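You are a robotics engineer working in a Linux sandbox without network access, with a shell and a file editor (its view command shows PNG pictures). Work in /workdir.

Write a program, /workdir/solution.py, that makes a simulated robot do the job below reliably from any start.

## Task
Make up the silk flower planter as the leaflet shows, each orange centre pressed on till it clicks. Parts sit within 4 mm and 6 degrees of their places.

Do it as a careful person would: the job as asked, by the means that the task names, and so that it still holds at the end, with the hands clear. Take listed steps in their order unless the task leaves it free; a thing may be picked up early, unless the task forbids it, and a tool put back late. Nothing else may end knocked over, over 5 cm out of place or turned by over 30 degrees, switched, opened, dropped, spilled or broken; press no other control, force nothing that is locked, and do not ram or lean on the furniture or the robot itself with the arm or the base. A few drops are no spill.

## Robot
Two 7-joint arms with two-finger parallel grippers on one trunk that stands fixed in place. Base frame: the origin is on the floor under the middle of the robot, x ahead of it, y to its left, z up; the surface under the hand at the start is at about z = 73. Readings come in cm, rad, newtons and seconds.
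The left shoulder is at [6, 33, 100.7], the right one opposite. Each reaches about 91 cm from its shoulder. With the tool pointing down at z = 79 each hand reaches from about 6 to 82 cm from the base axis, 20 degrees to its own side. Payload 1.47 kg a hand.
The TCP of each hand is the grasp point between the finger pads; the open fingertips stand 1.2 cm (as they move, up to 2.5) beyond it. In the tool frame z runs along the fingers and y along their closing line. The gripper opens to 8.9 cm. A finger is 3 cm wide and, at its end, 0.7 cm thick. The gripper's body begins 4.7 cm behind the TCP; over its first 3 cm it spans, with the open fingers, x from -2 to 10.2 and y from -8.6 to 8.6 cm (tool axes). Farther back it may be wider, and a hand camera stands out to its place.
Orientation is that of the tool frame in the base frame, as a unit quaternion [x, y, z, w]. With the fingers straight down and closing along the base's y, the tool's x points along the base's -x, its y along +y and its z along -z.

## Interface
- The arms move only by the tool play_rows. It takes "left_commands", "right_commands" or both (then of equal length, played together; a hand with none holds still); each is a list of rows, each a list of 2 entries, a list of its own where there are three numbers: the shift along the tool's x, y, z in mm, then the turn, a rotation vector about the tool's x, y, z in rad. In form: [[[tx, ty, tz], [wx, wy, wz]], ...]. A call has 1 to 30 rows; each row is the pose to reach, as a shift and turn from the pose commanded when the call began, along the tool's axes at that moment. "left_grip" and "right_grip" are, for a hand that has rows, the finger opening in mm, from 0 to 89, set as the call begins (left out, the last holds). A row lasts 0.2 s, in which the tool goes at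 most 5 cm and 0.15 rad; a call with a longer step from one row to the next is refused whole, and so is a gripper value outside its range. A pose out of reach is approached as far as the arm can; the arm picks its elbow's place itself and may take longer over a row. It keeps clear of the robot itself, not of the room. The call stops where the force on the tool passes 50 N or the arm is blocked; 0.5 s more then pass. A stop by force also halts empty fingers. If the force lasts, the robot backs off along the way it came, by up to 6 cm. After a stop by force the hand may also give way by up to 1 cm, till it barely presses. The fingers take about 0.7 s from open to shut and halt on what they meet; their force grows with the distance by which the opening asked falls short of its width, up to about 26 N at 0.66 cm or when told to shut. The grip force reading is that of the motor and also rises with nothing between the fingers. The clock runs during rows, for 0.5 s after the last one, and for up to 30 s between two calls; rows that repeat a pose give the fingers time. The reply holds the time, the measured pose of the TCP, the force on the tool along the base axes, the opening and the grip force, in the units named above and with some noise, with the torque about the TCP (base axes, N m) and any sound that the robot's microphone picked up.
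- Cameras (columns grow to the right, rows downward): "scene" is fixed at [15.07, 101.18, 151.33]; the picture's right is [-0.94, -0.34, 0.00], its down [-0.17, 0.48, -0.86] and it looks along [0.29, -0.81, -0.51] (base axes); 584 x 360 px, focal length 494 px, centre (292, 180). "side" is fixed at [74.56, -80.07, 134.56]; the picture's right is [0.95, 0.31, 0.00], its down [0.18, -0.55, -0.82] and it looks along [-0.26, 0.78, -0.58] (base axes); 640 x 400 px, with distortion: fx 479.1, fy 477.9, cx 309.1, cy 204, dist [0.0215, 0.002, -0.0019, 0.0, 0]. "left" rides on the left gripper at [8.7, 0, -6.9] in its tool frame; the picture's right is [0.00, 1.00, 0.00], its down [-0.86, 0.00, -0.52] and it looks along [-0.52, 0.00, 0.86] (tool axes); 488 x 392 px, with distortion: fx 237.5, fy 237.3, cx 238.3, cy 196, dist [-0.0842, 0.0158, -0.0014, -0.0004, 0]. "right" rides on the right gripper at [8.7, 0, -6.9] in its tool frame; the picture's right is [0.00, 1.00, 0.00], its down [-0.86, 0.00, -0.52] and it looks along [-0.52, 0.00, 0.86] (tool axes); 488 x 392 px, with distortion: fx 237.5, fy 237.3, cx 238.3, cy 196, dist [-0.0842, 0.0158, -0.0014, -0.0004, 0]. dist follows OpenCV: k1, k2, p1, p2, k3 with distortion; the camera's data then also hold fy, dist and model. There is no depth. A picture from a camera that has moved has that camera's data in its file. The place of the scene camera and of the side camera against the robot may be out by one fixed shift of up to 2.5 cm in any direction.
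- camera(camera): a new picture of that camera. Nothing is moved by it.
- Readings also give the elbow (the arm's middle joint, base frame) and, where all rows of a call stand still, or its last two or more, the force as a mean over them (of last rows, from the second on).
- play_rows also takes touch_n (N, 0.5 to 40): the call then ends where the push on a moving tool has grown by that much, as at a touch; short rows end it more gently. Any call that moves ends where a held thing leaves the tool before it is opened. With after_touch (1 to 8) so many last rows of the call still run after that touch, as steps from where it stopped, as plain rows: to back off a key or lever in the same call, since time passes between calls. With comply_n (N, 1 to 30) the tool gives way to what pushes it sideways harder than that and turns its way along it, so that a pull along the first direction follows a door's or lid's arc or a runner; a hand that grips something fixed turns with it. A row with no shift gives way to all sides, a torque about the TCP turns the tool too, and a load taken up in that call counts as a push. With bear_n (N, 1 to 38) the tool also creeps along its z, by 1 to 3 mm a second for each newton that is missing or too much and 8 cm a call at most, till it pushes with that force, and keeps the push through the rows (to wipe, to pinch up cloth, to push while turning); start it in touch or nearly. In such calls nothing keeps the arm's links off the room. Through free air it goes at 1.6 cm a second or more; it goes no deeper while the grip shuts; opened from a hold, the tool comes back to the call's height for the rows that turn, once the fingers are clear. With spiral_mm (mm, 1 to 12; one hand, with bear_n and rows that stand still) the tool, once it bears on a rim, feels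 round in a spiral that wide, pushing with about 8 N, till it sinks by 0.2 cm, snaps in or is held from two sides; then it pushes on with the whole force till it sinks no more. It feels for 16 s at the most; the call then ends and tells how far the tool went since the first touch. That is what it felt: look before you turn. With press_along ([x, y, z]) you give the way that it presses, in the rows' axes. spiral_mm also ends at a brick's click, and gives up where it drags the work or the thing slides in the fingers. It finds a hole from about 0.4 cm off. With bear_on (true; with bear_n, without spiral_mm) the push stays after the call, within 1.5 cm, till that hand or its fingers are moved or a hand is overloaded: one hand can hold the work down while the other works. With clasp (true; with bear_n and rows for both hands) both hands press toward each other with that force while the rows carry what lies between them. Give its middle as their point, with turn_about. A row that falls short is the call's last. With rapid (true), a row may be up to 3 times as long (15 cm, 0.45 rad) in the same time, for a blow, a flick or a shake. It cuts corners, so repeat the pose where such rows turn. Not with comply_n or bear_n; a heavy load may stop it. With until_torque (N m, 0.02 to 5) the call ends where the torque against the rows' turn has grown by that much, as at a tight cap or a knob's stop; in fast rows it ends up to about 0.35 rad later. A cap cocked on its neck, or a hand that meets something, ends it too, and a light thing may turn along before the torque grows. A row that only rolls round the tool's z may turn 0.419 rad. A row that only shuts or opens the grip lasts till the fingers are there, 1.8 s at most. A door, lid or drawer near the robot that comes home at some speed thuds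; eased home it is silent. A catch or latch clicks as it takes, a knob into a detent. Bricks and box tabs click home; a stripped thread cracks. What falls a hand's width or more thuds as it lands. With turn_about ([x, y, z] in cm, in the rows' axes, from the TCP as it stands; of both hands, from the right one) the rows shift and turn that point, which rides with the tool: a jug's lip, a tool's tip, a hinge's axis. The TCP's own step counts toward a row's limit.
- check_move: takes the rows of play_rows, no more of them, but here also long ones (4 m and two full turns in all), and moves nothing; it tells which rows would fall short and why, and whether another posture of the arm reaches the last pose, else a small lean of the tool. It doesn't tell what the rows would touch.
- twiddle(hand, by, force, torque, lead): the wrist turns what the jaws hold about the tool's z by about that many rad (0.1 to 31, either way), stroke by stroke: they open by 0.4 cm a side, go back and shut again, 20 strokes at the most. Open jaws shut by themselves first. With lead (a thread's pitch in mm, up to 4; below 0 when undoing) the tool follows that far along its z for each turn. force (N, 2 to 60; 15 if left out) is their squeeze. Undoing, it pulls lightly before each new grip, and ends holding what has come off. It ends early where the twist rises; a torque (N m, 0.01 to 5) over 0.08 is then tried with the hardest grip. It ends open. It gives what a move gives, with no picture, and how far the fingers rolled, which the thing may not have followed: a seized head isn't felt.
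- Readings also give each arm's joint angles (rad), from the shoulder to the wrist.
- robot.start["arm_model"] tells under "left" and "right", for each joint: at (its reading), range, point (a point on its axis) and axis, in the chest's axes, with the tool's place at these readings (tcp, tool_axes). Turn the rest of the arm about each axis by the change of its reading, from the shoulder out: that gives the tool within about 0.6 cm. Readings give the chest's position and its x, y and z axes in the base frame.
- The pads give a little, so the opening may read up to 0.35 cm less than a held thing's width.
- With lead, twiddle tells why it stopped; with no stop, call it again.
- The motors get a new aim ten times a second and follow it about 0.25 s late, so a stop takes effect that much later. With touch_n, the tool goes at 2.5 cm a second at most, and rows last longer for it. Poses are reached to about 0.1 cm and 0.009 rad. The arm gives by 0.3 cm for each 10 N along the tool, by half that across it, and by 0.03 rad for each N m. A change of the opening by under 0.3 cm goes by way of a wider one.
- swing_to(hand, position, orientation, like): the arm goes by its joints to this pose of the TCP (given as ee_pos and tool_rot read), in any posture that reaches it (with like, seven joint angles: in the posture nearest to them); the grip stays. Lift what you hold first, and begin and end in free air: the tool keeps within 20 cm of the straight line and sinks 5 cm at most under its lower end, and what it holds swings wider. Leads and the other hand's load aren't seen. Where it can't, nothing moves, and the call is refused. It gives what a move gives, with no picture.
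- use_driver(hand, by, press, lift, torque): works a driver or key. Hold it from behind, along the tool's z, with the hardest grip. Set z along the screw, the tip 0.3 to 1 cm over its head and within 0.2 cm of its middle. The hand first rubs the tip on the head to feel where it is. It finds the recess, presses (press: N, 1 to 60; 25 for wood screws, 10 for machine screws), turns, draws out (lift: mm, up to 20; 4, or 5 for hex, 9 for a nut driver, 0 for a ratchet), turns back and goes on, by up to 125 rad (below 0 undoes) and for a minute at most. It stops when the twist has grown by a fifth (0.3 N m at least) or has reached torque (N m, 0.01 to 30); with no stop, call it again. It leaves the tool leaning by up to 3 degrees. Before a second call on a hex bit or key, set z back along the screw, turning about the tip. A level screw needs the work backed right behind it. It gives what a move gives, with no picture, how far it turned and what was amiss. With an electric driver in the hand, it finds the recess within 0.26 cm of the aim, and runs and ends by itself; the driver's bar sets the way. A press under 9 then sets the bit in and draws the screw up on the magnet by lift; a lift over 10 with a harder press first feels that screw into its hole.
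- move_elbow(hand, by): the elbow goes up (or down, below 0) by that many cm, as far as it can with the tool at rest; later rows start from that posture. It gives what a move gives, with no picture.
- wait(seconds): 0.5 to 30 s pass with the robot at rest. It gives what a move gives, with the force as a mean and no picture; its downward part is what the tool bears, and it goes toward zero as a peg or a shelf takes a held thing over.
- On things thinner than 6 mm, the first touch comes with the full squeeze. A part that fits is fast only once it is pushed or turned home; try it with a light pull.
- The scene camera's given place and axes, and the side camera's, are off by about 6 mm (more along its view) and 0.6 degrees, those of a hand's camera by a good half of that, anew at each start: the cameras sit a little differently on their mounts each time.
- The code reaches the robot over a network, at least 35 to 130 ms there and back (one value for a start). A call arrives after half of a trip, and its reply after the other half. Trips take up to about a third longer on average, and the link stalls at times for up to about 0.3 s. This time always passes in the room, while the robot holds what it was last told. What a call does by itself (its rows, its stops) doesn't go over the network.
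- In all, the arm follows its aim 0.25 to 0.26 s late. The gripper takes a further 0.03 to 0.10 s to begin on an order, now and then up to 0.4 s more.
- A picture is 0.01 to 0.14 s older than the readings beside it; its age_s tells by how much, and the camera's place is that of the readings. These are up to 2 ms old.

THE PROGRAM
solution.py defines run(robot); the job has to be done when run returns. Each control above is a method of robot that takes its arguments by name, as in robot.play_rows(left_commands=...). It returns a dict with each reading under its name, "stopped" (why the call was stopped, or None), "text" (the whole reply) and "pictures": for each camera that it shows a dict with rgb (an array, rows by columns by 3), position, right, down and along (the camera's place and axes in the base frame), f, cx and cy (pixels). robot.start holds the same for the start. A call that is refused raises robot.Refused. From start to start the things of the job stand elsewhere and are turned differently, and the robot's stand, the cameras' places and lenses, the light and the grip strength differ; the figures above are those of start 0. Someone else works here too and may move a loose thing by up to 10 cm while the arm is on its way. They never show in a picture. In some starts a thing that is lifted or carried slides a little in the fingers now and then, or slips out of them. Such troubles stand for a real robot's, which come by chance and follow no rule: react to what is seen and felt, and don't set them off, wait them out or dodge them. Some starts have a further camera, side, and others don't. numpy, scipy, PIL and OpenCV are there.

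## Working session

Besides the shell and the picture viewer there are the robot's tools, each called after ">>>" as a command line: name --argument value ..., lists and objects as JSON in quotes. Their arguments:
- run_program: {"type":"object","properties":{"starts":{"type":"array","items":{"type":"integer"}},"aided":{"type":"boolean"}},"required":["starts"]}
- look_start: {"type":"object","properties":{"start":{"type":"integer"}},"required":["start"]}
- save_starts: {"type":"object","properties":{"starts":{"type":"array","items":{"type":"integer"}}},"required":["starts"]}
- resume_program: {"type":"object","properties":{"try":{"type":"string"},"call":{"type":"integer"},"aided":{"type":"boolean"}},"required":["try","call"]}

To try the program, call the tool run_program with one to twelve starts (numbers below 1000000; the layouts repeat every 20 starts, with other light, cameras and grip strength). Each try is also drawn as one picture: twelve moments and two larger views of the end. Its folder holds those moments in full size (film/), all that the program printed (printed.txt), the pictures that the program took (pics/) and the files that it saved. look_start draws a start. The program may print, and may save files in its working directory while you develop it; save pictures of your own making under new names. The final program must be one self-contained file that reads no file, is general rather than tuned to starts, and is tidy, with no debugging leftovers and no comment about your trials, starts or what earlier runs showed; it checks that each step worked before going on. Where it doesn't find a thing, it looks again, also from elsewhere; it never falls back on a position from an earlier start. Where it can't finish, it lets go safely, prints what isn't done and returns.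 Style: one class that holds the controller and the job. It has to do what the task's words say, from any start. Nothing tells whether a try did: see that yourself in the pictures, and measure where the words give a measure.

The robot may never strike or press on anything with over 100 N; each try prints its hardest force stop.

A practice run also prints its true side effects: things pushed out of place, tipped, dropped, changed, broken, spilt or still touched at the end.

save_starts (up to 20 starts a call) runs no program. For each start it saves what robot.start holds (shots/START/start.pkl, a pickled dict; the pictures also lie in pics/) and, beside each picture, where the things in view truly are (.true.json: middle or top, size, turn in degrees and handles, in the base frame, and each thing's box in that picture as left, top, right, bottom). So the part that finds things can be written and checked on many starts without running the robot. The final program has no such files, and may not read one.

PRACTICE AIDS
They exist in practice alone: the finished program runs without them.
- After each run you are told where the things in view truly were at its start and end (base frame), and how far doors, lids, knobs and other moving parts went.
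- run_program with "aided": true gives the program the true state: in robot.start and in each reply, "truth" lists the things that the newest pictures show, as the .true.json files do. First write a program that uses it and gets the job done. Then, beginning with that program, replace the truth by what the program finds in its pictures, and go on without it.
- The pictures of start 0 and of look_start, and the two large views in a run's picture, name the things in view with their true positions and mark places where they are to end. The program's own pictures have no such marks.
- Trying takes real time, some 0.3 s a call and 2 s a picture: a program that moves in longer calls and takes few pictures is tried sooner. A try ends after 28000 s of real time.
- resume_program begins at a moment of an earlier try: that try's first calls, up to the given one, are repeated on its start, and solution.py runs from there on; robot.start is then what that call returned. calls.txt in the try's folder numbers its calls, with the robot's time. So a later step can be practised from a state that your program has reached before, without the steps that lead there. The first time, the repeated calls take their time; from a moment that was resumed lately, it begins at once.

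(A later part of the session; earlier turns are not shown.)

```bash
cd /workdir; W=420 python dev/summ.py 018 | cut -c1-520
```

```text
== 018_start329 #184 t248 0 plans | Stopped because not all the parts were found. Steps not done: bow, stem, leaf, calyx, large, small, centre.
   y | CHECK joint 7 at its end | NO WAY right [34. -54. 104. -55. 0. 0.] [58. -45. 103. -270. 0. 0.] 1 | NO WAY right [34. -54. 104. -55. 0. 0.] [60. -5. 95. -270. 0. 0.] 1 | NO WAY right [34. -54. 104. -55. 0. 0.] [53. -40. 103. -270. 0. 0.] 1 | NO WAY right [34. -54. 104. -55. 0. 0.] [60. -6. 98. -270. 0. 0.] 1 | NO WAY left [34. 54. 104. 55. 0. 0.] [53. 37. 103. 270. 0. 0.] 1 | NO WAY left [34. 54. 104. 55. 0. 0.] [60. 
== 018_start350 #772 t1361 17 plans | Stopped because the purple large could not be taken to its place. Steps not done: large, small, centre.
   y | CHECK joint 7 at its end | NO WAY left [34. 54. 104. 55. 0. 0.] [57. 34. 103. 270. 0. 0.] 1 | NO WAY left [34. 54. 104. 55. 0. 0.] [59. -6. 95. 270. 0. 0.] 1
  #201 leaf ['purple'] [56.1 16.6 73.1] right 0 0 | #218 pic38 MISHAP the green leaf could not be taken to its place | #239 pic44 BLOB leaf [76.4 20.1 75.1] 1448 3 | WAYS [(0 0.0 0.84) (180 2.4 0.75) (180 1.2 0.75) (0 1.1 0.7) (0 0.0 0.84) (1 0.0 0.84)] | FOUND leaf [76.5 20.3 73.1] tilt 0 None 0.84 TRUE ([-0.1, 0.0], 0.0, 'yaw', 89.1, 'tilt', 0)
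  #239 leaf [] [76.5 20.3 73.1] left 16 90 | CHECK joint 7 at its end | NO WAY left [76. 20. 78. 267. 16. 0.] [38. 2. 76. 20. 16. 0.] 8 | #252 pic45 MISHAP the left arm has no way to [38. 2. 76.] | NO WAY left [76. 20. 78. 267. 16. 0.] [38. 1. 76. 0. 16. 0.] 10 | #253 pic45 MISHAP the left arm has no way to [38. 1. 76.] | NO WAY left [76. 20. 78. 267. 16. 0.] [44. 3. 76. -20. 16. 0.] 9 | #254 pic45 MISHAP the left arm has no way to [44. 3. 76.] | NO WAY left [7
  #261 leaf ['pink'] [43.4 2.9 73.1] left 0 0 | 4 probes: [0.05 -0.01]-3.42 [-0.01 0.12]-3.44 [-0.06 -0.1]-3.44 [-0.09 0.08]-7.05
  #360 large ['yellow'] [80.7 -33.2 73.1] right 24 0 | CHECK joint 7 at its end | NO WAY right [34. -54. 104. -55. 0. 0.] [81. -33. 86. -300. 32. 0.] 6 | NO WAY right [34. -54. 104. -55. 0. 0.] [80. -33. 84. -315. 22. 0.] 9 | NO WAY right [34. -54. 104. -55. 0. 0.] [79. -35. 82. -300. 24. 0.] 8 | #365 pic55 MISHAP there is no room for the fingers at the large
  #365 large ['yellow'] [80.7 -33.2 73.1] right -31 0 | #381 pic57 DOUBT | PLANTER MOVED [-0.3 2.1 0.] 5.4 | 6 probes: [0.32 -0.1]-0.29 [-0.02 -0.09]-0.29 [0.16 0.03]-0.35 [-0.19 0.29]-2.53
  #414 large ['pink'] [64.7 -29.2 73.1] right 0 0 | pic62 hub [0.05 -0.26 0.] 0.07 w 5.65
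  #436 large ['purple'] [47.2 -25.2 73.1] right 0 0 | #450 pic64 DOUBT | #500 pic67 MISHAP the large would not go into its place | #529 pic73 BLOB large [43.5 3.2 75.2] 2451 3 | WAYS [(0 0.0 0.84) (180 2.9 0.81) (180 1.8 0.66) (70 2.1 0.61) (0 0.0 0.84) (1 0.0 0.84)] | FOUND large [43.5 3. 73.1] tilt 0 None 0.84 TRUE ([-0.1, -0.0], 0.0, 'yaw', 1.7, 'tilt', 0) | 10 probes: [-0.05 -0.17]-0.43 [0.12 0.24]-0.57 [0.33 -0.07]-0.52 [-0.3 0.03]-0.45
  #529 large ['purple'] [43.5 3. 73.1] right 0 0 | #541 pic75 DOUBT | #585 pic78 MISHAP the large would not go into its place | #614 pic84 BLOB large [37.5 1.5 75.2] 2434 3 | WAYS [(0 0.0 0.83) (180 1.8 0.65) (70 2.1 0.61) (70 2.1 0.61) (0 0.0 0.83) (1 0.0 0.83)] | FOUND large [37.5 1.4 73.1] tilt 0 None 0.83 TRUE ([-0.0, 0.0], 0.0, 'yaw', 0.7, 'tilt', 0) | 10 probes: [0.13 0.05]-0.48 [-0.18 -0.09]-0.41 [0.09 -0.24]-0.41 [-0.36 0.11]-0.49
  #614 large ['purple'] [37.5 1.4 73.1] right 0 0 | #627 pic86 DOUBT | #652 pic90 MISHAP the purple large is not in its place | #673 pic96 BLOB large [61.5 -14.3 79.8] 1558 3 | WAYS [(0 4.7 0.74) (70 5.5 0.67) (70 5.5 0.67) (70 5.5 0.67) (0 4.7 0.74) (5 4.9 0.75)] | FOUND large [61.1 -14.1 77.8] tilt 0 None 0.74 TRUE ([-0.1, 0.1], 4.8, 'yaw', -41.3, 'tilt', 0) | #673 pic96 MISHAP the purple large could not be taken to its place | #693 pic102 BLOB large [61.6 -14.4 79.
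== 018_start371 #647 t1064 23 plans | The planter is made up.
   y | CHECK joint 7 at its end | NO WAY left [34. 54. 104. 55. 0. 0.] [52. 47. 103. 270. 0. 0.] 1 | NO WAY left [34. 54. 104. 55. 0. 0.] [54. 7. 95. 270. 0. 0.] 1 | NO WAY right [34. -54. 104. -55. 0. 0.] [52. -39. 103. -270. 0. 0.] 1 | NO WAY right [34. -54. 104. -55. 0. 0.] [54. 1. 95. -270. 0. 0.] 1
  #258 leaf ['pink'] [44.1 10.4 73.] right -16 0 | pic42 hub [-0.15 0.02 0.] 0.39 w 1.74 | #308 pic42 MISHAP the leaf would not go into its place | #338 pic48 BLOB leaf [38. 10.2 74.4] 923 3 | WAYS [(0 0.0 0.82) (180 1.2 0.63) (70 0.9 0.55) (70 0.9 0.51) (0 0.0 0.82) (2 0.1 0.84)] | FOUND leaf [38.1 10.3 73.] tilt 0 None 0.82 TRUE ([0.0, -0.0], 0.0, 'yaw', 65.0, 'tilt', 0) | 10 probes: [0.11 -0.06]-3.4 [-0.08 -0.06]-3.41 [-0.09 0.35]-3.47 [0.11 -0.19]-3.4
  #431 large ['purple'] [60.9 -15.2 73.] right 0 0 | #436 pic59 MISHAP the purple large is not where it was | #455 pic65 BLOB large [55. -16.4 75.1] 2555 3 | WAYS [(0 0.0 0.83) (180 2.9 0.81) (180 1.8 0.66) (70 2.1 0.63) (0 0.0 0.83) (1 0.1 0.84)] | FOUND large [54.8 -16.6 73.] tilt 0 None 0.83 TRUE ([-0.0, 0.1], 0.0, 'yaw', -75.0, 'tilt', 0)
  #620 centre ['yellow'] [61.3 28.1 73.] left 0 0 | FINAL 15 parts; pin leaf yaw0, yel leaf yaw-1, pur leaf yaw1
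== 018_start393 #491 t810 2 plans | Stopped because the red bow is lost. Steps not done: bow, stem, leaf, calyx, large, small, centre.
   y | CHECK joint 7 at its end | NO WAY left [34. 54. 104. 55. 0. 0.] [51. 50. 103. 270. 0. 0.] 1 | NO WAY left [34. 54. 104. 55. 0. 0.] [53. 10. 95. 270. 0. 0.] 1 | NO WAY right [34. -54. 104. -55. 0. 0.] [51. -37. 103. -270. 0. 0.] 1 | NO WAY right [34. -54. 104. -55. 0. 0.] [53. 4. 95. -270. 0. 0.] 1 | CHECK the arm would meet the robot's body | NO WAY right [34. -54. 104. -55. 0. 0.] [46. -31. 103. -270. 0. 0.] 1 | NO 
  #190 bow ['bow'] [23.9 27. 73.] left 24 90 | #277 pic50 MISHAP the bow would not go into its place | #306 pic56 BLOB bow [32.4 -15.1 74.1] 74 3 | WAYS [(90 0.8 0.64) (180 5.8 0.32) (90 0.8 0.31) (0 0.0 0.09) (180 5.8 0.32) (84 0.4 0.68)] | FOUND bow [37. -17.3 73.4] tilt 84 None 0.68 TRUE None | 16 probes: [0.21 0.09]-1.47 [0.11 0.1]-1.87 [0.09 0.1]-2.02 [0.04 0.12]-1.78
  #306 bow ['bow'] [37. -17.3 73.4] left 0 90 | CHECK joint 3, 7 at its end | NO WAY left [33. -15. 79. -26. 25. 0.] [48. 4. 86. 170. -59. 0.] 5 | #315 pic56 MISHAP the left arm has no way to [48. 4. 86.] | #346 pic62 BLOB bow [40.6 -19.5 78.] 1055 3 | WAYS [(0 0.0 0.49) (180 10.3 0.41) (90 5.1 0.36) (90 5.1 0.33) (0 0.0 0.49) (1 0.0 0.49)] | #373 pic69 BLOB bow [61.4 -10. 78.2] 86 3 | WAYS [(30 0.0 0.1) (0 0.0 0.05) (90 8.2 0.04) (150 6.7 0.04) (0 0.0 0.05) (71 0
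== 018_start439 #486 t786 20 plans | The planter is made up.
  #462 centre ['yellow'] [34.6 -20. 73.] right 0 0 | FINAL 15 parts; pin leaf yaw-1, yel leaf yaw0, pur leaf yaw0
== 018_start465 #641 t1065 25 plans | The planter is made up.
   y | CHECK joint 7 at its end | NO WAY right [34. -54. 104. -55. 0. 0.] [58. -49. 103. -270. 0. 0.] 1 | NO WAY right [34. -54. 104. -55. 0. 0.] [60. -9. 95. -270. 0. 0.] 1
  #201 leaf ['purple'] [61.7 24.4 73.] left -16 0 | #253 pic39 MISHAP the leaf would not go into its place | #285 pic45 BLOB leaf [43.9 -0.2 74.5] 1018 3 | WAYS [(0 0.0 0.84) (180 1.2 0.65) (70 0.9 0.54) (70 0.9 0.49) (0 0.0 0.84) (3 0.0 0.84)] | FOUND leaf [43.9 -0. 73.] tilt 0 None 0.84 TRUE ([-0.0, 0.0], 0.0, 'yaw', -67.0, 'tilt', 0) | 10 probes: [-0.06 0.06]-3.52 [0.26 -0.]-3.54 [0.02 0.29]-3.5 [-0.16 -0.02]-3.51
  #285 leaf ['purple'] [43.9 -0. 73.] right 0 0 | 6 probes: [-0.04 0.08]-3.45 [-0.05 -0.13]-3.45 [-0.07 -0.02]-3.43 [0.15 -0.03]-7.13
  #323 leaf ['pink'] [77.8 24.8 73.] left -16 0 | 4 probes: [0.02 -0.04]-3.4 [0.06 0.06]-3.42 [-0.11 0.07]-3.43 [-0.02 -0.18]-7.08
  #401 calyx ['yellow'] [45.4 21.1 73.] right 0 0 | pic57 review leaf pink -4.2 0.75 TRUE ([0.0, 0.0], 7.1, 'yaw', -3.0, 'tilt', 0) | #424 pic57 STRAIGHTEN leaf pink -4.2 right [56.08078703 3.66354309 83.19919939 -2.04956251 45. 0.] 0.1
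  #453 large ['yellow'] [59.2 -29.5 73.] right 0 0 | #467 pic61 MISHAP the large has shifted in the fingers
  #506 small ['purple'] [65.2 -21.9 73.] right 8 0 | CHECK joint 7 at its end | NO WAY right [49. -5. 95. -2. 24. 0.] [64. -20. 84. -230. 10. 0.] 5 | NO WAY right [49. -5. 95. -2. 24. 0.] [66. -23. 82. -230. 12. 0.] 5 | NO WAY right [49. -5. 95. -2. 24. 0.] [65. -21. 83. -215. 0. 0.] 5 | NO WAY right [49. -5. 95. -2. 24. 0.] [65. -22. 78. -250. 8. 0.] 6 | #510 pic66 MISHAP the right arm has no way to [65. -22. 78.]
  #510 small ['purple'] [65.2 -21.9 73.] right -16 0 | 5 probes: [0.02 -0.08]-0.03 [-0.11 0.12]-0.03 [-0.16 -0.04]-0.02 [0.22 -0.15]-1.21
  #614 centre ['yellow'] [56.4 -21.2 73.] right 24 0 | CHECK joint 7 at its end | NO WAY right [60. -14. 93. -20. 0. 0.] [56. -21. 84. -270. 22. 0.] 9 | NO WAY right [60. -14. 93. -20. 0. 0.] [56. -21. 86. -285. 32. 0.] 14 | NO WAY right [60. -14. 93. -20. 0. 0.] [56. -22. 82. -285. 12. 0.] 7 | NO WAY right [60. -14. 93. -20. 0. 0.] [56. -21. 79. -300. 24. 0.] 9 | #618 pic77 MISHAP the right arm has no way to [56. -21. 79.]
  #618 centre ['yellow'] [56.4 -21.2 73.] right -16 0 | #621 pic78 MISHAP there is no room for the fingers at the centre
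  #621 centre ['yellow'] [56.4 -21.2 73.] right -31 0 | FINAL 15 parts; pin leaf yaw1, yel leaf yaw0, pur leaf yaw0
== 018_start507 #935 t1548 23 plans | Stopped because the large would not go into its place. Steps not done: large, small, centre.
  #210 leaf ['yellow'] [48. 15. 72.9] right 0 0 | pic40 hub [-0.16 -0.22 0.] 0.34 w 1.83
  #236 leaf [] [63.2 35.9 72.9] left 16 90 | #248 pic41 STOP stopped in row 1 (left hand): the force on the tool passed its limit at 50 N (the readings are from after the | #248 pic41 BAD GRASP False 4.0 | #250 pic41 MISHAP the green leaf could not be gripped | #269 pic47 BLOB leaf [68. 32.1 74.5] 1078 3 | WAYS [(0 0.0 0.84) (180 1.2 0.66) (70 0.9 0.55) (70 0.9 0.49) (0 0.0 0.84) (0 0.0 0.85)] | FOUND leaf [68. 32.1 72.9] tilt 0 None 0.84 TRUE ([-0.0, 0.1], 0.0
  #287 leaf ['pink'] [48. 14.9 72.9] right 0 0 | pic50 hub [-0.1 -0.25 0.] 0.43 w 1.85
  #315 calyx ['purple'] [57.2 14.3 72.9] left 0 0 | pic53 hub [-0.01 -0.21 0.] 0.01 w 3.24
  #354 calyx ['yellow'] [51.3 33.3 72.9] left 8 0 | #369 pic56 STOP stopped in row 7 (left hand): the held thing left the tool; the commanded pose is now the measured one | #370 pic56 MISHAP the green calyx slipped out of the fingers | #389 pic62 BLOB calyx [51. 29.1 74.] 332 3 | WAYS [(180 0.8 0.8) (0 0.0 0.69) (70 1.2 0.51) (70 1.2 0.49) (180 0.8 0.8) (178 1.0 0.82)] | FOUND calyx [50.9 29.5 73.8] tilt 180 None 0.8 TRUE ([0.0, -0.0], 0.0, 'yaw', 25.6, 'tilt', 180)
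  #389 calyx [] [50.9 29.5 73.8] left 0 0 | #395 pic62 BAD GRASP True 0.01 | #397 pic62 MISHAP the green calyx could not be gripped | #417 pic68 BLOB calyx [52.6 28.7 74.1] 331 3 | WAYS [(180 0.8 0.79) (0 0.0 0.68) (70 1.2 0.5) (70 1.2 0.5) (180 0.8 0.79) (175 1.0 0.8)] | FOUND calyx [52.6 28.9 73.8] tilt 180 None 0.79 TRUE ([0.0, -0.0], 0.0, 'yaw', 19.6, 'tilt', 180)
  #417 calyx [] [52.6 28.9 73.8] left 0 0 | #452 pic74 BLOB calyx [48.5 12.3 74.2] 390 3 | WAYS [(0 0.0 0.79) (180 0.8 0.64) (70 1.2 0.58) (70 1.2 0.58) (0 0.0 0.79) (176 1.4 0.79)] | FOUND calyx [48.4 12.4 72.9] tilt 0 None 0.79 TRUE ([-0.0, 0.0], 0.0, 'yaw', -41.4, 'tilt', 0)
  #476 large ['purple'] [71.5 -24.5 72.9] right -16 0 | #490 pic79 DOUBT | PLANTER MOVED [-1. -0.7 0.] 8.1 | pic82 hub [-0.15 -0.21 0.] 0.25 w 5.59
  #504 large ['pink'] [59.4 -21.9 72.9] right 0 0 | #552 pic84 MISHAP the large would not go into its place | #576 pic90 BLOB large [51. 7.5 75.1] 2602 3 | WAYS [(0 0.0 0.84) (180 3.0 0.83) (180 1.8 0.69) (70 2.1 0.65) (0 0.0 0.84) (1 0.0 0.84)] | FOUND large [51. 7.4 72.9] tilt 0 None 0.84 TRUE ([-0.0, 0.1], 0.0, 'yaw', 87.5, 'tilt', 0) | 10 probes: [0.35 -0.02]-0.05 [0.16 0.09]-0.05 [0.27 -0.17]-0.05 [-0.16 -0.09]-0.03
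  #576 large ['yellow'] [52. -7.4 72.9] right 0 0 | #623 pic92 MISHAP the large would not go into its place | #652 pic98 BLOB large [50.9 -12. 75.1] 2434 3 | WAYS [(0 0.0 0.84) (180 2.9 0.82) (180 1.8 0.68) (70 2.1 0.63) (0 0.0 0.84) (0 0.0 0.84)] | FOUND large [50.9 -12.1 72.9] tilt 0 None 0.84 TRUE ([-0.0, 0.1], 0.0, 'yaw', 57.5, 'tilt', 0) | 10 probes: [-0.24 0.21]-0.15 [-0.23 0.13]-0.16 [-0.22 -0.06]-0.18 [0.36 -0.12]-0.06
  #652 large ['yellow'] [50.9 -12.1 72.9] right 0 0 | #699 pic100 MISHAP the large would not go into its place | #728 pic106 BLOB large [54. -7.5 75.] 2388 3 | WAYS [(0 0.0 0.84) (180 2.9 0.82) (180 1.8 0.69) (70 2.1 0.63) (0 0.0 0.84) (0 0.0 0.84)] | FOUND large [53.9 -7.6 72.9] tilt 0 None 0.84 TRUE ([-0.0, 0.0], 0.0, 'yaw', 57.5, 'tilt', 0) | 10 probes: [0.15 0.13]-0.05 [0.1 -0.28]-0.14 [-0.19 -0.12]-0.17 [0.06 0.36]-0.06
  #728 large ['yellow'] [53.9 -7.6 72.9] right 0 0 | #778 pic108 MISHAP the large would not go into its place | #807 pic114 BLOB large [51. -10.5 75.1] 2442 3 | WAYS [(0 0.0 0.84) (180 2.9 0.82) (180 1.8 0.68) (70 2.1 0.63) (0 0.0 0.84) (0 0.0 0.84)] | FOUND large [51. -10.5 72.9] tilt 0 None 0.84 TRUE ([0.0, 0.0], 0.0, 'yaw', 57.5, 'tilt', 0) | 10 probes: [-0.23 -0.02]-0.19 [0.26 0.12]-0.08 [0.07 -0.]-0.13 [-0.33 0.24]-0.18
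  #807 large ['yellow'] [51. -10.5 72.9] right 0 0 | #855 pic116 MISHAP the large would not go into its place | #884 pic122 BLOB large [53.9 -7.7 75.] 2410 3 | WAYS [(0 0.0 0.83) (180 2.9 0.82) (180 1.8 0.69) (70 2.1 0.62) (0 0.0 0.83) (0 0.0 0.83)] | FOUND large [53.9 -7.8 72.9] tilt 0 None 0.83 TRUE ([0.0, 0.1], 0.0, 'yaw', 33.5, 'tilt', 0) | 10 probes: [0.32 -0.18]-0.05 [-0.35 0.19]-0.15 [0.12 0.13]-0.04 [0.07 -0.2]-0.13
  #884 large ['yellow'] [53.9 -7.8 72.9] right 0 0 | #928 pic124 MISHAP the large would not go into its place | FINAL 7 parts; pin leaf yaw1, yel leaf yaw0, yel large z91.0 | 10 probes: [-0.05 0.32]-0.08 [0.24 -0.21]-0.11 [0.17 0.2]-0.06 [-0.22 0.26]-0.1
== 018_start526 #648 t1038 24 plans | The planter is made up.
   y | CHECK joint 7 at its end | NO WAY left [34. 54. 104. 55. 0. 0.] [52. 48. 103. 270. 0. 0.] 1 | NO WAY left [34. 54. 104. 55. 0. 0.] [54. 8. 95. 270. 0. 0.] 1 | NO WAY right [34. -54. 104. -55. 0. 0.] [52. -39. 103. -270. 0. 0.] 1 | NO WAY right [34. -54. 104. -55. 0. 0.] [54. 1. 95. -270. 0. 0.] 1
  #126 bow ['bow'] [47.6 9.5 73.] left 0 90 | 6 probes: [0.02 0.15]-0.08 [0.05 0.01]0.07 [-0.01 0.29]-0.21 [-0.01 0.3]-2.27
  #232 leaf ['yellow'] [40.8 11.4 73.] left 0 0 | 6 probes: [-0.05 0.11]-3.46 [0.07 -0.23]-3.47 [0.13 -0.1]-3.5 [0.03 -0.19]-7.0
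  #288 leaf ['purple'] [36. 13.4 73.] right 0 0 | pic41 hub [-0.03 -0.16 0.] 0.34 w 1.84
  #312 leaf [] [64.7 25.5 73.] left -31 90 | CHECK joint 3, 5 at its end | NO WAY left [65. 26. 78. 181. -31. 0.] [36. 13. 77. 0. -31. 0.] 9 | #327 pic42 MISHAP the left arm has no way to [36. 13. 77.]
  #332 leaf ['pink'] [35.9 11.9 73.] left 0 0 | 4 probes: [0.02 -0.04]-3.48 [-0.05 0.1]-3.49 [0.08 -0.27]-3.47 [-0.17 -0.04]-7.1
  #496 small ['yellow'] [34. 22.5 73.] left 0 0 | #501 pic60 MISHAP the yellow small is not where it was | #521 pic66 BLOB small [39.4 22.6 74.8] 890 3 | WAYS [(0 0.0 0.76) (70 1.3 0.68) (70 1.3 0.68) (70 1.3 0.68) (0 0.0 0.76) (0 0.0 0.76)] | FOUND small [39.6 22.6 73.] tilt 0 None 0.76 TRUE ([0.0, 0.0], 0.0, 'yaw', 58.0, 'tilt', 0)
  #623 centre ['purple'] [44.8 -18.5 73.] right 0 0 | FINAL 15 parts; pin leaf yaw0, yel leaf yaw1, pur leaf yaw0
== 018_start542 #507 t905 20 plans | The planter is made up.
   y | CHECK the arm would meet the robot's body | NO WAY left [34. 54. 104. 55. 0. 0.] [47. 34. 103. 270. 0. 0.] 1 | CHECK joint 7 at its end | NO WAY left [34. 54. 104. 55. 0. 0.] [49. -6. 95. 270. 0. 0.] 1 | NO WAY right [34. -54. 104. -55. 0. 0.] [47. -52. 103. -270. 0. 0.] 1 | NO WAY right [34. -54. 104. -55. 0. 0.] [49. -12. 95. -270. 0. 0.] 1
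  #106 bow ['bow'] [29.4 24. 72.9] left 8 90 | 10 probes: [-0.03 0.12]-0.24 [-0.07 0.11]-0.16 [-0.04 0.07]-0.19 [0.03 0.21]-3.2
  #174 stem ['yellow'] [50.5 12.9 73.4] left 8 0 | 4 probes: [-0.06 0.05]-0.16 [-0.09 0.08]-0.23 [-0.07 0.05]-0.23 [-0.1 0.1]-3.21
  #487 centre ['purple'] [52.4 6.6 72.9] right 24 0 | FINAL 15 parts; pin leaf yaw-1, yel leaf yaw0, pur leaf yaw0
== 018_start561 #641 t1056 25 plans | The planter is made up.
  #254 leaf [] [79.5 23.4 72.9] left -16 0 | #263 pic42 BAD GRASP True 0.01 | #265 pic42 MISHAP the green leaf could not be gripped | #285 pic48 BLOB leaf [74.3 21.4 74.7] 1229 3 | WAYS [(0 0.0 0.84) (180 1.2 0.7) (70 0.9 0.54) (70 0.9 0.45) (0 0.0 0.84) (1 0.0 0.84)] | FOUND leaf [74.3 21.4 72.9] tilt 0 None 0.84 TRUE ([-0.0, -0.0], 0.0, 'yaw', 71.1, 'tilt', 0)
  #398 large ['pink'] [68.1 -26.8 72.9] right -16 0 | #413 pic60 MISHAP the large has shifted in the fingers
  #462 large ['yellow'] [60. -33.4 72.9] right 0 0 | #473 pic65 BAD GRASP True 5.32 | #475 pic65 MISHAP the yellow large could not be gripped | #494 pic71 BLOB large [60.1 -33.6 75.1] 2480 3 | WAYS [(0 0.0 0.83) (180 2.9 0.81) (180 1.8 0.68) (70 2.1 0.64) (0 0.0 0.83) (0 0.0 0.83)] | FOUND large [60. -33.6 72.9] tilt 0 None 0.83 TRUE ([-0.0, 0.0], 0.0, 'yaw', 8.1, 'tilt', 0)
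  #616 centre ['purple'] [55.5 -2.9 72.9] right 0 0 | FINAL 15 parts; pin leaf yaw-1, yel leaf yaw-1, pur leaf yaw1
== 018_start574 #532 t882 20 plans | The planter is made up.
   y | CHECK joint 7 at its end | NO WAY left [34. 54. 104. 55. 0. 0.] [52. 41. 103. 270. 0. 0.] 1 | NO WAY left [34. 54. 104. 55. 0. 0.] [54. 1. 95. 270. 0. 0.] 1 | NO WAY right [34. -54. 104. -55. 0. 0.] [52. -46. 103. -270. 0. 0.] 1 | NO WAY right [34. -54. 104. -55. 0. 0.] [54. -5. 95. -270. 0. 0.] 1
  #206 leaf ['pink'] [31.1 26.8 73.] left -16 0 | 4 probes: [0.02 -0.13]-3.46 [0.02 0.]-3.43 [-0.05 0.15]-3.43 [-0.06 -0.09]-7.12
  #339 large ['pink'] [28.8 -28.8 73.] right -16 0 | #354 pic51 DOUBT
  #383 large ['purple'] [38.6 -5.7 73.] right 0 0 | pic59 review bow bow -3.2 0.66 TRUE None | #403 pic59 STRAIGHTEN bow bow -3.2 left [51.79959041 1.85046609 82.29468326 7.57451124 45. 0.] inf
  #496 centre ['pink'] [56.7 -20.6 73.] right -8 0 | pic74 review bow bow -3.2 0.67 TRUE None | #521 pic74 STRAIGHTEN bow bow -3.2 left [51.79959041 1.85046609 82.29468326 7.57451124 45. 0.] inf | pic75 review bow bow -4.1 0.67 TRUE None | #524 pic75 STRAIGHTEN bow bow -4.1 left [51.79959041 1.85046609 82.29468326 7.57451124 45. 0.] inf | pic76 review bow bow -4.5 0.67 TRUE None | #527 pic76 STRAIGHTEN bow bow -4.5 left [51.79959041 1.85046609 82.29468326 7.57451124 45
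== 018_start592 #566 t943 22 plans | The planter is made up.
  #218 leaf ['purple'] [45. 17.7 73.] right 0 0 | pic38 hub [-0.09 -0.14 0.] 0.37 w 1.85
  #243 leaf ['yellow'] [53.8 33.2 73.] left 0 0 | #254 pic39 BAD GRASP True 0.0 | #256 pic39 MISHAP the green leaf could not be gripped | #275 pic45 BLOB leaf [51.9 26.9 74.2] 829 3 | WAYS [(0 0.0 0.83) (180 1.2 0.63) (70 0.9 0.55) (70 0.9 0.51) (0 0.0 0.83) (1 0.1 0.84)] | FOUND leaf [51.9 27. 73.] tilt 0 None 0.83 TRUE ([-0.1, 0.0], 0.0, 'yaw', -44.2, 'tilt', 0)
  #543 centre ['yellow'] [50.5 -16.1 73.] right 0 0 | FINAL 15 parts; pin leaf yaw-1, yel leaf yaw0, pur leaf yaw0
```

```bash
cd /workdir; export OMP_NUM_THREADS=1 OPENBLAS_NUM_THREADS=1; cat > solution.py <<'E'
import numpy as np
from scipy.spatial.transform import Rotation
def tool_axes(angles):
    return Rotation.from_euler("ZYX", np.multiply(angles, [1, -1, 1]), degrees=True).as_matrix() * [-1, 1, -1]
def run(robot):
    hand='left'; start=np.array([34,54,104,55,0,0.])
    r=robot.swing_to(hand=hand,position=start[:3].tolist(),orientation=Rotation.from_matrix(tool_axes(start[3:])).as_quat().tolist(),like=[-0.64, -0.43, 0.0, 2.25, 0.0, 1.3, -2.83])
    A=tool_axes(start[3:])
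    for goal in ([57,34,103,200,0,0],[57,34,103,270,0,0],[59,-6,95,270,0,0],[47,34,103,270,0,0],[60,30,90,330,25,0],[50,30,90,340,-25,0],[50,30,90,380,0,0]):
        P=np.linspace(start,goal,25)[1:]
        for mode in (0,1):
            rows=[]; last=np.zeros(3)
            for p in P:
                w=Rotation.from_matrix(A.T@tool_axes(p[3:])).as_rotvec()
                alt=w*(1-2*np.pi/np.linalg.norm(w))
                if mode and np.linalg.norm(alt-last)<np.linalg.norm(w-last): w=alt
                last=w; rows.append([(10*(p[:3]-start[:3])@A).tolist(),w.tolist()])
            try: t=robot.check_move(left_commands=rows)['text']
            except robot.Refused as e: t='REF '+str(e)
            print(goal,mode,t[:210].replace('\n',' '))
E
grep -h "hub.* w [45]" runs/01[68]*/log.txt | awk '{print $NF}' | sort -n | uniq -c | tr '\n' ' '; for s in 393 526 542; do grep -v '^  #' runs/018_start$s/log.txt | grep -A24 -m1 'PLAN bow' | cut -c1-130 | grep -v "^PLAN stem" | head -$((s==393?22:9)); grep -A14 -m1 'PLAN bow' runs/018_start$s/log.txt | grep pic; grep -m1 -B2 '  ring' runs/018_start$s/log.txt; done
```

```text
      2 4.0       2 4.01       2 4.02       2 4.03       3 4.04       3 4.05       2 4.08       2 4.09       1 5.38       2 5.41       1 5.43       2 5.45       3 5.46       1 5.47       1 5.48       1 5.49       1 5.53       1 5.54       2 5.56       1 5.57       3 5.58       2 5.59       1 5.6       1 5.61       3 5.62       1 5.64       1 5.65       1 5.67       4 5.7       3 5.71       1 5.72       6 5.73       3 5.74       2 5.75       2 5.76       3 5.77       2 5.78       1 5.79 PLAN bow ['bow'] [23.9 27.  73. ] left 24 90
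  inspect bow [-0.04  0.02  0.  ] -0.7 0.83
  grasp [ 23.6  27.1  79.5 173.6  24.    0. ] 7.0
  setting bow [ 49.9   3.1  81.1 -10.1  24.    0. ] 0.2
  ring [0.02 0.   0.  ] 0.09
  probe [0. 0.] foot [0.04 0.05] over seat 3.26 over entry 0.06 
  probe [-0.05 -0.02] foot [ 0.01 -0.03] over seat 3.26 over entry 0.06 
  probe [-0.1   0.03] foot [-0.09 -0.01] over seat 3.28 over entry 0.08 
  probe [ 0.13 -0.07] foot [0.11 0.03] over seat 3.25 over entry 0.05 
  probe [ 0.1  -0.12] foot [ 0.08 -0.1 ] over seat 3.26 over entry 0.06 
  probe [ 0.4  -0.05] foot [ 0.34 -0.08] over seat 3.26 over entry 0.06 
  probe [-0.42  0.1 ] foot [-0.46  0.03] over seat 3.3 over entry 0.1 
  probe [-0.17  0.3 ] foot [-0.18  0.33] over seat 3.27 over entry 0.07 
  probe [0.3  0.25] foot [0.33 0.27] over seat 3.08 over entry -0.12 
  probe [0.2  0.33] foot [0.2  0.34] over seat 1.37 over entry -1.83 
  probe [0. 0.] foot [0.08 0.1 ] over seat 1.75 over entry -1.45 
  probe [0.28 0.38] foot [0.18 0.08] over seat 1.58 over entry -1.62 
  probe [0.3  0.33] foot [0.21 0.09] over seat 1.73 over entry -1.47 
  probe [-0.05  0.  ] foot [0.11 0.1 ] over seat 1.33 over entry -1.87 
  probe [-0.07  0.03] foot [0.09 0.1 ] over seat 1.18 over entry -2.02 
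  probe [-0.07  0.03] foot [0.04 0.12] over seat 1.42 over entry -1.78 
MISHAP the bow would not go into its place
  #195 pic49 left
  #206 t328 l n7 [49.9, 3.18, 87.71] F [-0.1, -0.1, 0.0] w 7.14   
  #207 pic50 left
  ring [0.02 0.   0.  ] 0.09
PLAN bow ['bow'] [47.6  9.5 73. ] left 0 90
  inspect bow [ 0.03 -0.01  0.  ] 0.2 0.84
  grasp [47.6  9.4 79.  -0.   0.   0. ] 4.1
  setting bow [51.7 -0.5 80.5  0.  -0.   0. ] 0.1
  ring [ 0.05 -0.01  0.  ] 0.14
  probe [0. 0.] foot [ 0.16 -0.09] over seat 3.29 over entry 0.09 
  probe [0. 0.] foot [-0.02 -0.07] over seat 3.26 over entry 0.06 
  probe [0.05 0.05] foot [0.02 0.15] over seat 3.12 over entry -0.08 
  probe [0.03 0.08] foot [0.05 0.01] over seat 3.27 over entry 0.07 
  #129 pic27 left
  #139 pic28 left
  #138 t222 l n7 [51.73, -0.46, 87.0] F [0.4, 0.0, -0.1] w 7.17   
  #139 pic28 left
  ring [ 0.05 -0.01  0.  ] 0.14
PLAN bow ['bow'] [29.4 24.  72.9] left 8 90
  inspect bow [-0.01  0.08  0.  ] -0.6 0.85
  grasp [ 29.3  24.2  79.2 151.9   8.    0. ] 4.9
  setting bow [ 47.4 -13.5  80.7  -0.2   8.    0. ] 0.1
  ring [ 0.04 -0.    0.  ] 0.17
  probe [0. 0.] foot [0.08 0.06] over seat 3.02 over entry -0.18 
  probe [-0.02 -0.02] foot [0.05 0.05] over seat 3.02 over entry -0.18 
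  probe [-0.05 -0.02] foot [0.05 0.08] over seat 3.04 over entry -0.16 
  probe [-0.05 -0.02] foot [0.06 0.09] over seat 2.98 over entry -0.22 
  #111 pic26 left
  #119 pic27 left
  #118 t188 l n24 [47.3, -13.58, 87.42] F [0.1, -0.3, -0.3] w 7.19   
  #119 pic27 left
  ring [ 0.04 -0.    0.  ] 0.17
```

>>> run_program --starts '[0]' --aided true

```text
start 0: the program ran to its end; ended at 4 s after 15 calls; force stops 0; side effects: none; picture: runs/019_start0/film.png
truly, at the start (base frame, cm): flower planter middle [64.3, -11.0, 75.4], turned -90.0 degrees; flower stem middle [65.1, 10.8, 80.0], turned -103.0 degrees; leaf pair middle [38.5, 2.3, 73.7], turned 48.0 degrees; flower calyx middle [82.6, 26.7, 73.5], turned -160.0 degrees; large pink petal cup middle [64.3, -32.9, 74.0], turned -119.0 degrees; small pink petal cup middle [43.1, -12.6, 74.0], turned 20.0 degrees; flower stem middle [68.8, 9.9, 80.0], turned -103.0 degrees; leaf pair middle [52.5, 9.8, 73.7], turned 144.0 degrees; flower calyx middle [39.4, -5.3, 73.5], turned -103.0 degrees; large yellow petal cup middle [73.7, -6.9, 74.0], turned -178.0 degrees; small yellow petal cup middle [73.5, -23.2, 74.0], turned -142.0 degrees; flower stem middle [72.5, 9.0, 80.0], turned -103.0 degrees; leaf pair middle [50.8, 20.7, 73.7], turned 64.0 degrees; flower calyx middle [56.1, -15.0, 73.5], turned -87.0 degrees; large purple petal cup middle [45.6, -25.3, 74.0], turned 163.0 degrees; small purple petal cup middle [50.7, -9.4, 74.0], turned 170.0 degrees
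truly, at the end (base frame, cm): flower planter middle [64.3, -11.0, 75.4], turned -90.0 degrees; flower stem middle [65.1, 10.8, 80.0], turned -103.0 degrees; leaf pair middle [38.5, 2.3, 73.7], turned 48.0 degrees; flower calyx middle [82.6, 26.7, 73.5], turned -160.0 degrees; large pink petal cup middle [64.3, -32.9, 74.0], turned -119.0 degrees; small pink petal cup middle [43.1, -12.6, 74.0], turned 20.0 degrees; flower stem middle [68.8, 9.9, 80.0], turned -103.0 degrees; leaf pair middle [52.5, 9.8, 73.7], turned 144.0 degrees; flower calyx middle [39.4, -5.3, 73.5], turned -103.0 degrees; large yellow petal cup middle [73.7, -6.9, 74.0], turned -178.0 degrees; small yellow petal cup middle [73.5, -23.2, 74.0], turned -142.0 degrees; flower stem middle [72.5, 9.0, 80.0], turned -103.0 degrees; leaf pair middle [50.8, 20.7, 73.7], turned 64.0 degrees; flower calyx middle [56.1, -15.0, 73.5], turned -87.0 degrees; large purple petal cup middle [45.6, -25.3, 74.0], turned 163.0 degrees; small purple petal cup middle [50.7, -9.4, 74.0], turned 170.0 degrees
[57, 34, 103, 200, 0, 0] 0 every row is in reach
[57, 34, 103, 200, 0, 0] 1 every row is in reach
[57, 34, 103, 270, 0, 0] 0 left hand would fall short: row 21, 22, 23, 24 (row 21: joint 7 at its end (1 is at the shoulder); short by 0.4 cm and 1.292 rad; another posture of the arm reaches the last pose)
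[57, 34, 103, 270, 0, 0] 1 every row is in reach
[59, -6, 95, 270, 0, 0] 0 left hand would fall short: row 21, 22, 23, 24 (row 21: joint 7 at its end (1 is at the shoulder); short by 0.4 cm and 0.908 rad; another posture of the arm reaches the last pose)
[59, -6, 95, 270, 0, 0] 1 every row is in reach
[47, 34, 103, 270, 0, 0] 0 left hand would fall short: row 21, 22, 23, 24 (row 21: joint 7 at its end (1 is at the shoulder); short by 0.1 cm and 1.03 rad; another posture of the arm reaches the last pose)
[47, 34, 103, 270, 0, 0] 1 every row is in reach
[60, 30, 90, 330, 25, 0] 0 left hand would fall short: row 16, 17, 18, 19, 20, 21, 22, 23 (row 16: joint 2, 7 at its end (1 is at the shoulder); short by 0.4 cm and 1.414 rad; another posture of the arm reaches the last pose)
[60, 30, 90, 330, 25, 0] 1 every row is in reach
[50, 30, 90, 340, -25, 0] 0 left hand would fall short: row 16, 17, 18, 19, 20, 21 (row 16: joint 7 at its end (1 is at the shoulder); short by 0.3 cm and 1.082 rad; another posture of the arm reaches the last pose)
[50, 30, 90, 340, -25, 0] 1 every row is in reach
[50, 30, 90, 380, 0, 0] 0 left hand would fall short: row 14, 15, 16, 17, 18, 19 (row 14: joint 2, 7 at its end (1 is at the shoulder); short by 0.2 cm and 1.152 rad; another posture of the arm reaches the last pose)
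[50, 30, 90, 380, 0, 0] 1 every row is in reach
```

```bash
cd /workdir; ls; wc -l src/*; cat build.py; cat dev/patch.py
```

```text
build.py
dev
pics
runs
shots
solution.py
src
start0
tmp
  180 src/a_head.py
  187 src/b_move.py
  233 src/c_see.py
  179 src/d_survey.py
  279 src/e_plan.py
  122 src/f_find.py
  298 src/g_hand.py
   86 src/h_job.py
 1564 total
import sys,glob
src=''.join(open(f).read() for f in sorted(glob.glob('/workdir/src/?_*.py')))
dev=src.replace('import cv2\n',"import sys; sys.path.insert(0, '/workdir/dev')\nfrom dbg import log, dump, truth, debug, sabotage, nearest, final\nimport cv2\n",1)
final=''.join(l for l in src.splitlines(True) if not l.rstrip().endswith('#D'))
while '\n\n\n    def' in final: final=final.replace('\n\n\n    def','\n\n    def')
open('/workdir/dev/core.py','w').write(dev)
out=final if 'final' in sys.argv else dev
compile(out,'s','exec'); open('/workdir/solution.py','w').write(out); print(len(final.splitlines()),'lines')
import glob
class P:
    def __init__(s): s.T={f.split('/')[-1][0]:[f,open(f).read()] for f in glob.glob('/workdir/src/?_*.py')}
    def sub(s,old,new):
        hits=[k for k,(f,t) in s.T.items() for _ in range(t.count(old))]
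        assert len(hits)==1,(hits,old[:120])
        s.T[hits[0]][1]=s.T[hits[0]][1].replace(old,new)
    def fn(s,name,new):
        """replaces a whole method (with its decorator) by new text"""
        import re
        pat=re.compile(r'(    @staticmethod\n)?    def '+name+r'\(.*?\n(?=\n    def |\n    @|\n    # -|\n\ndef |\n?\Z)',re.S)
        hits=[(k,m) for k,(f,t) in s.T.items() for m in pat.finditer(t)]
        assert len(hits)==1,(name,len(hits))
        k,m=hits[0]; t=s.T[k][1]; new=new.strip('\n')
        s.T[k][1]=t[:m.start()]+new+'\n'+t[m.end():] if new else t[:m.start()-1]+t[m.end():]
    def save(s):
        for f,t in s.T.values(): open(f,'w').write(t)
        import subprocess; print(subprocess.run(['python','/workdir/build.py'],capture_output=True,text=True))
```

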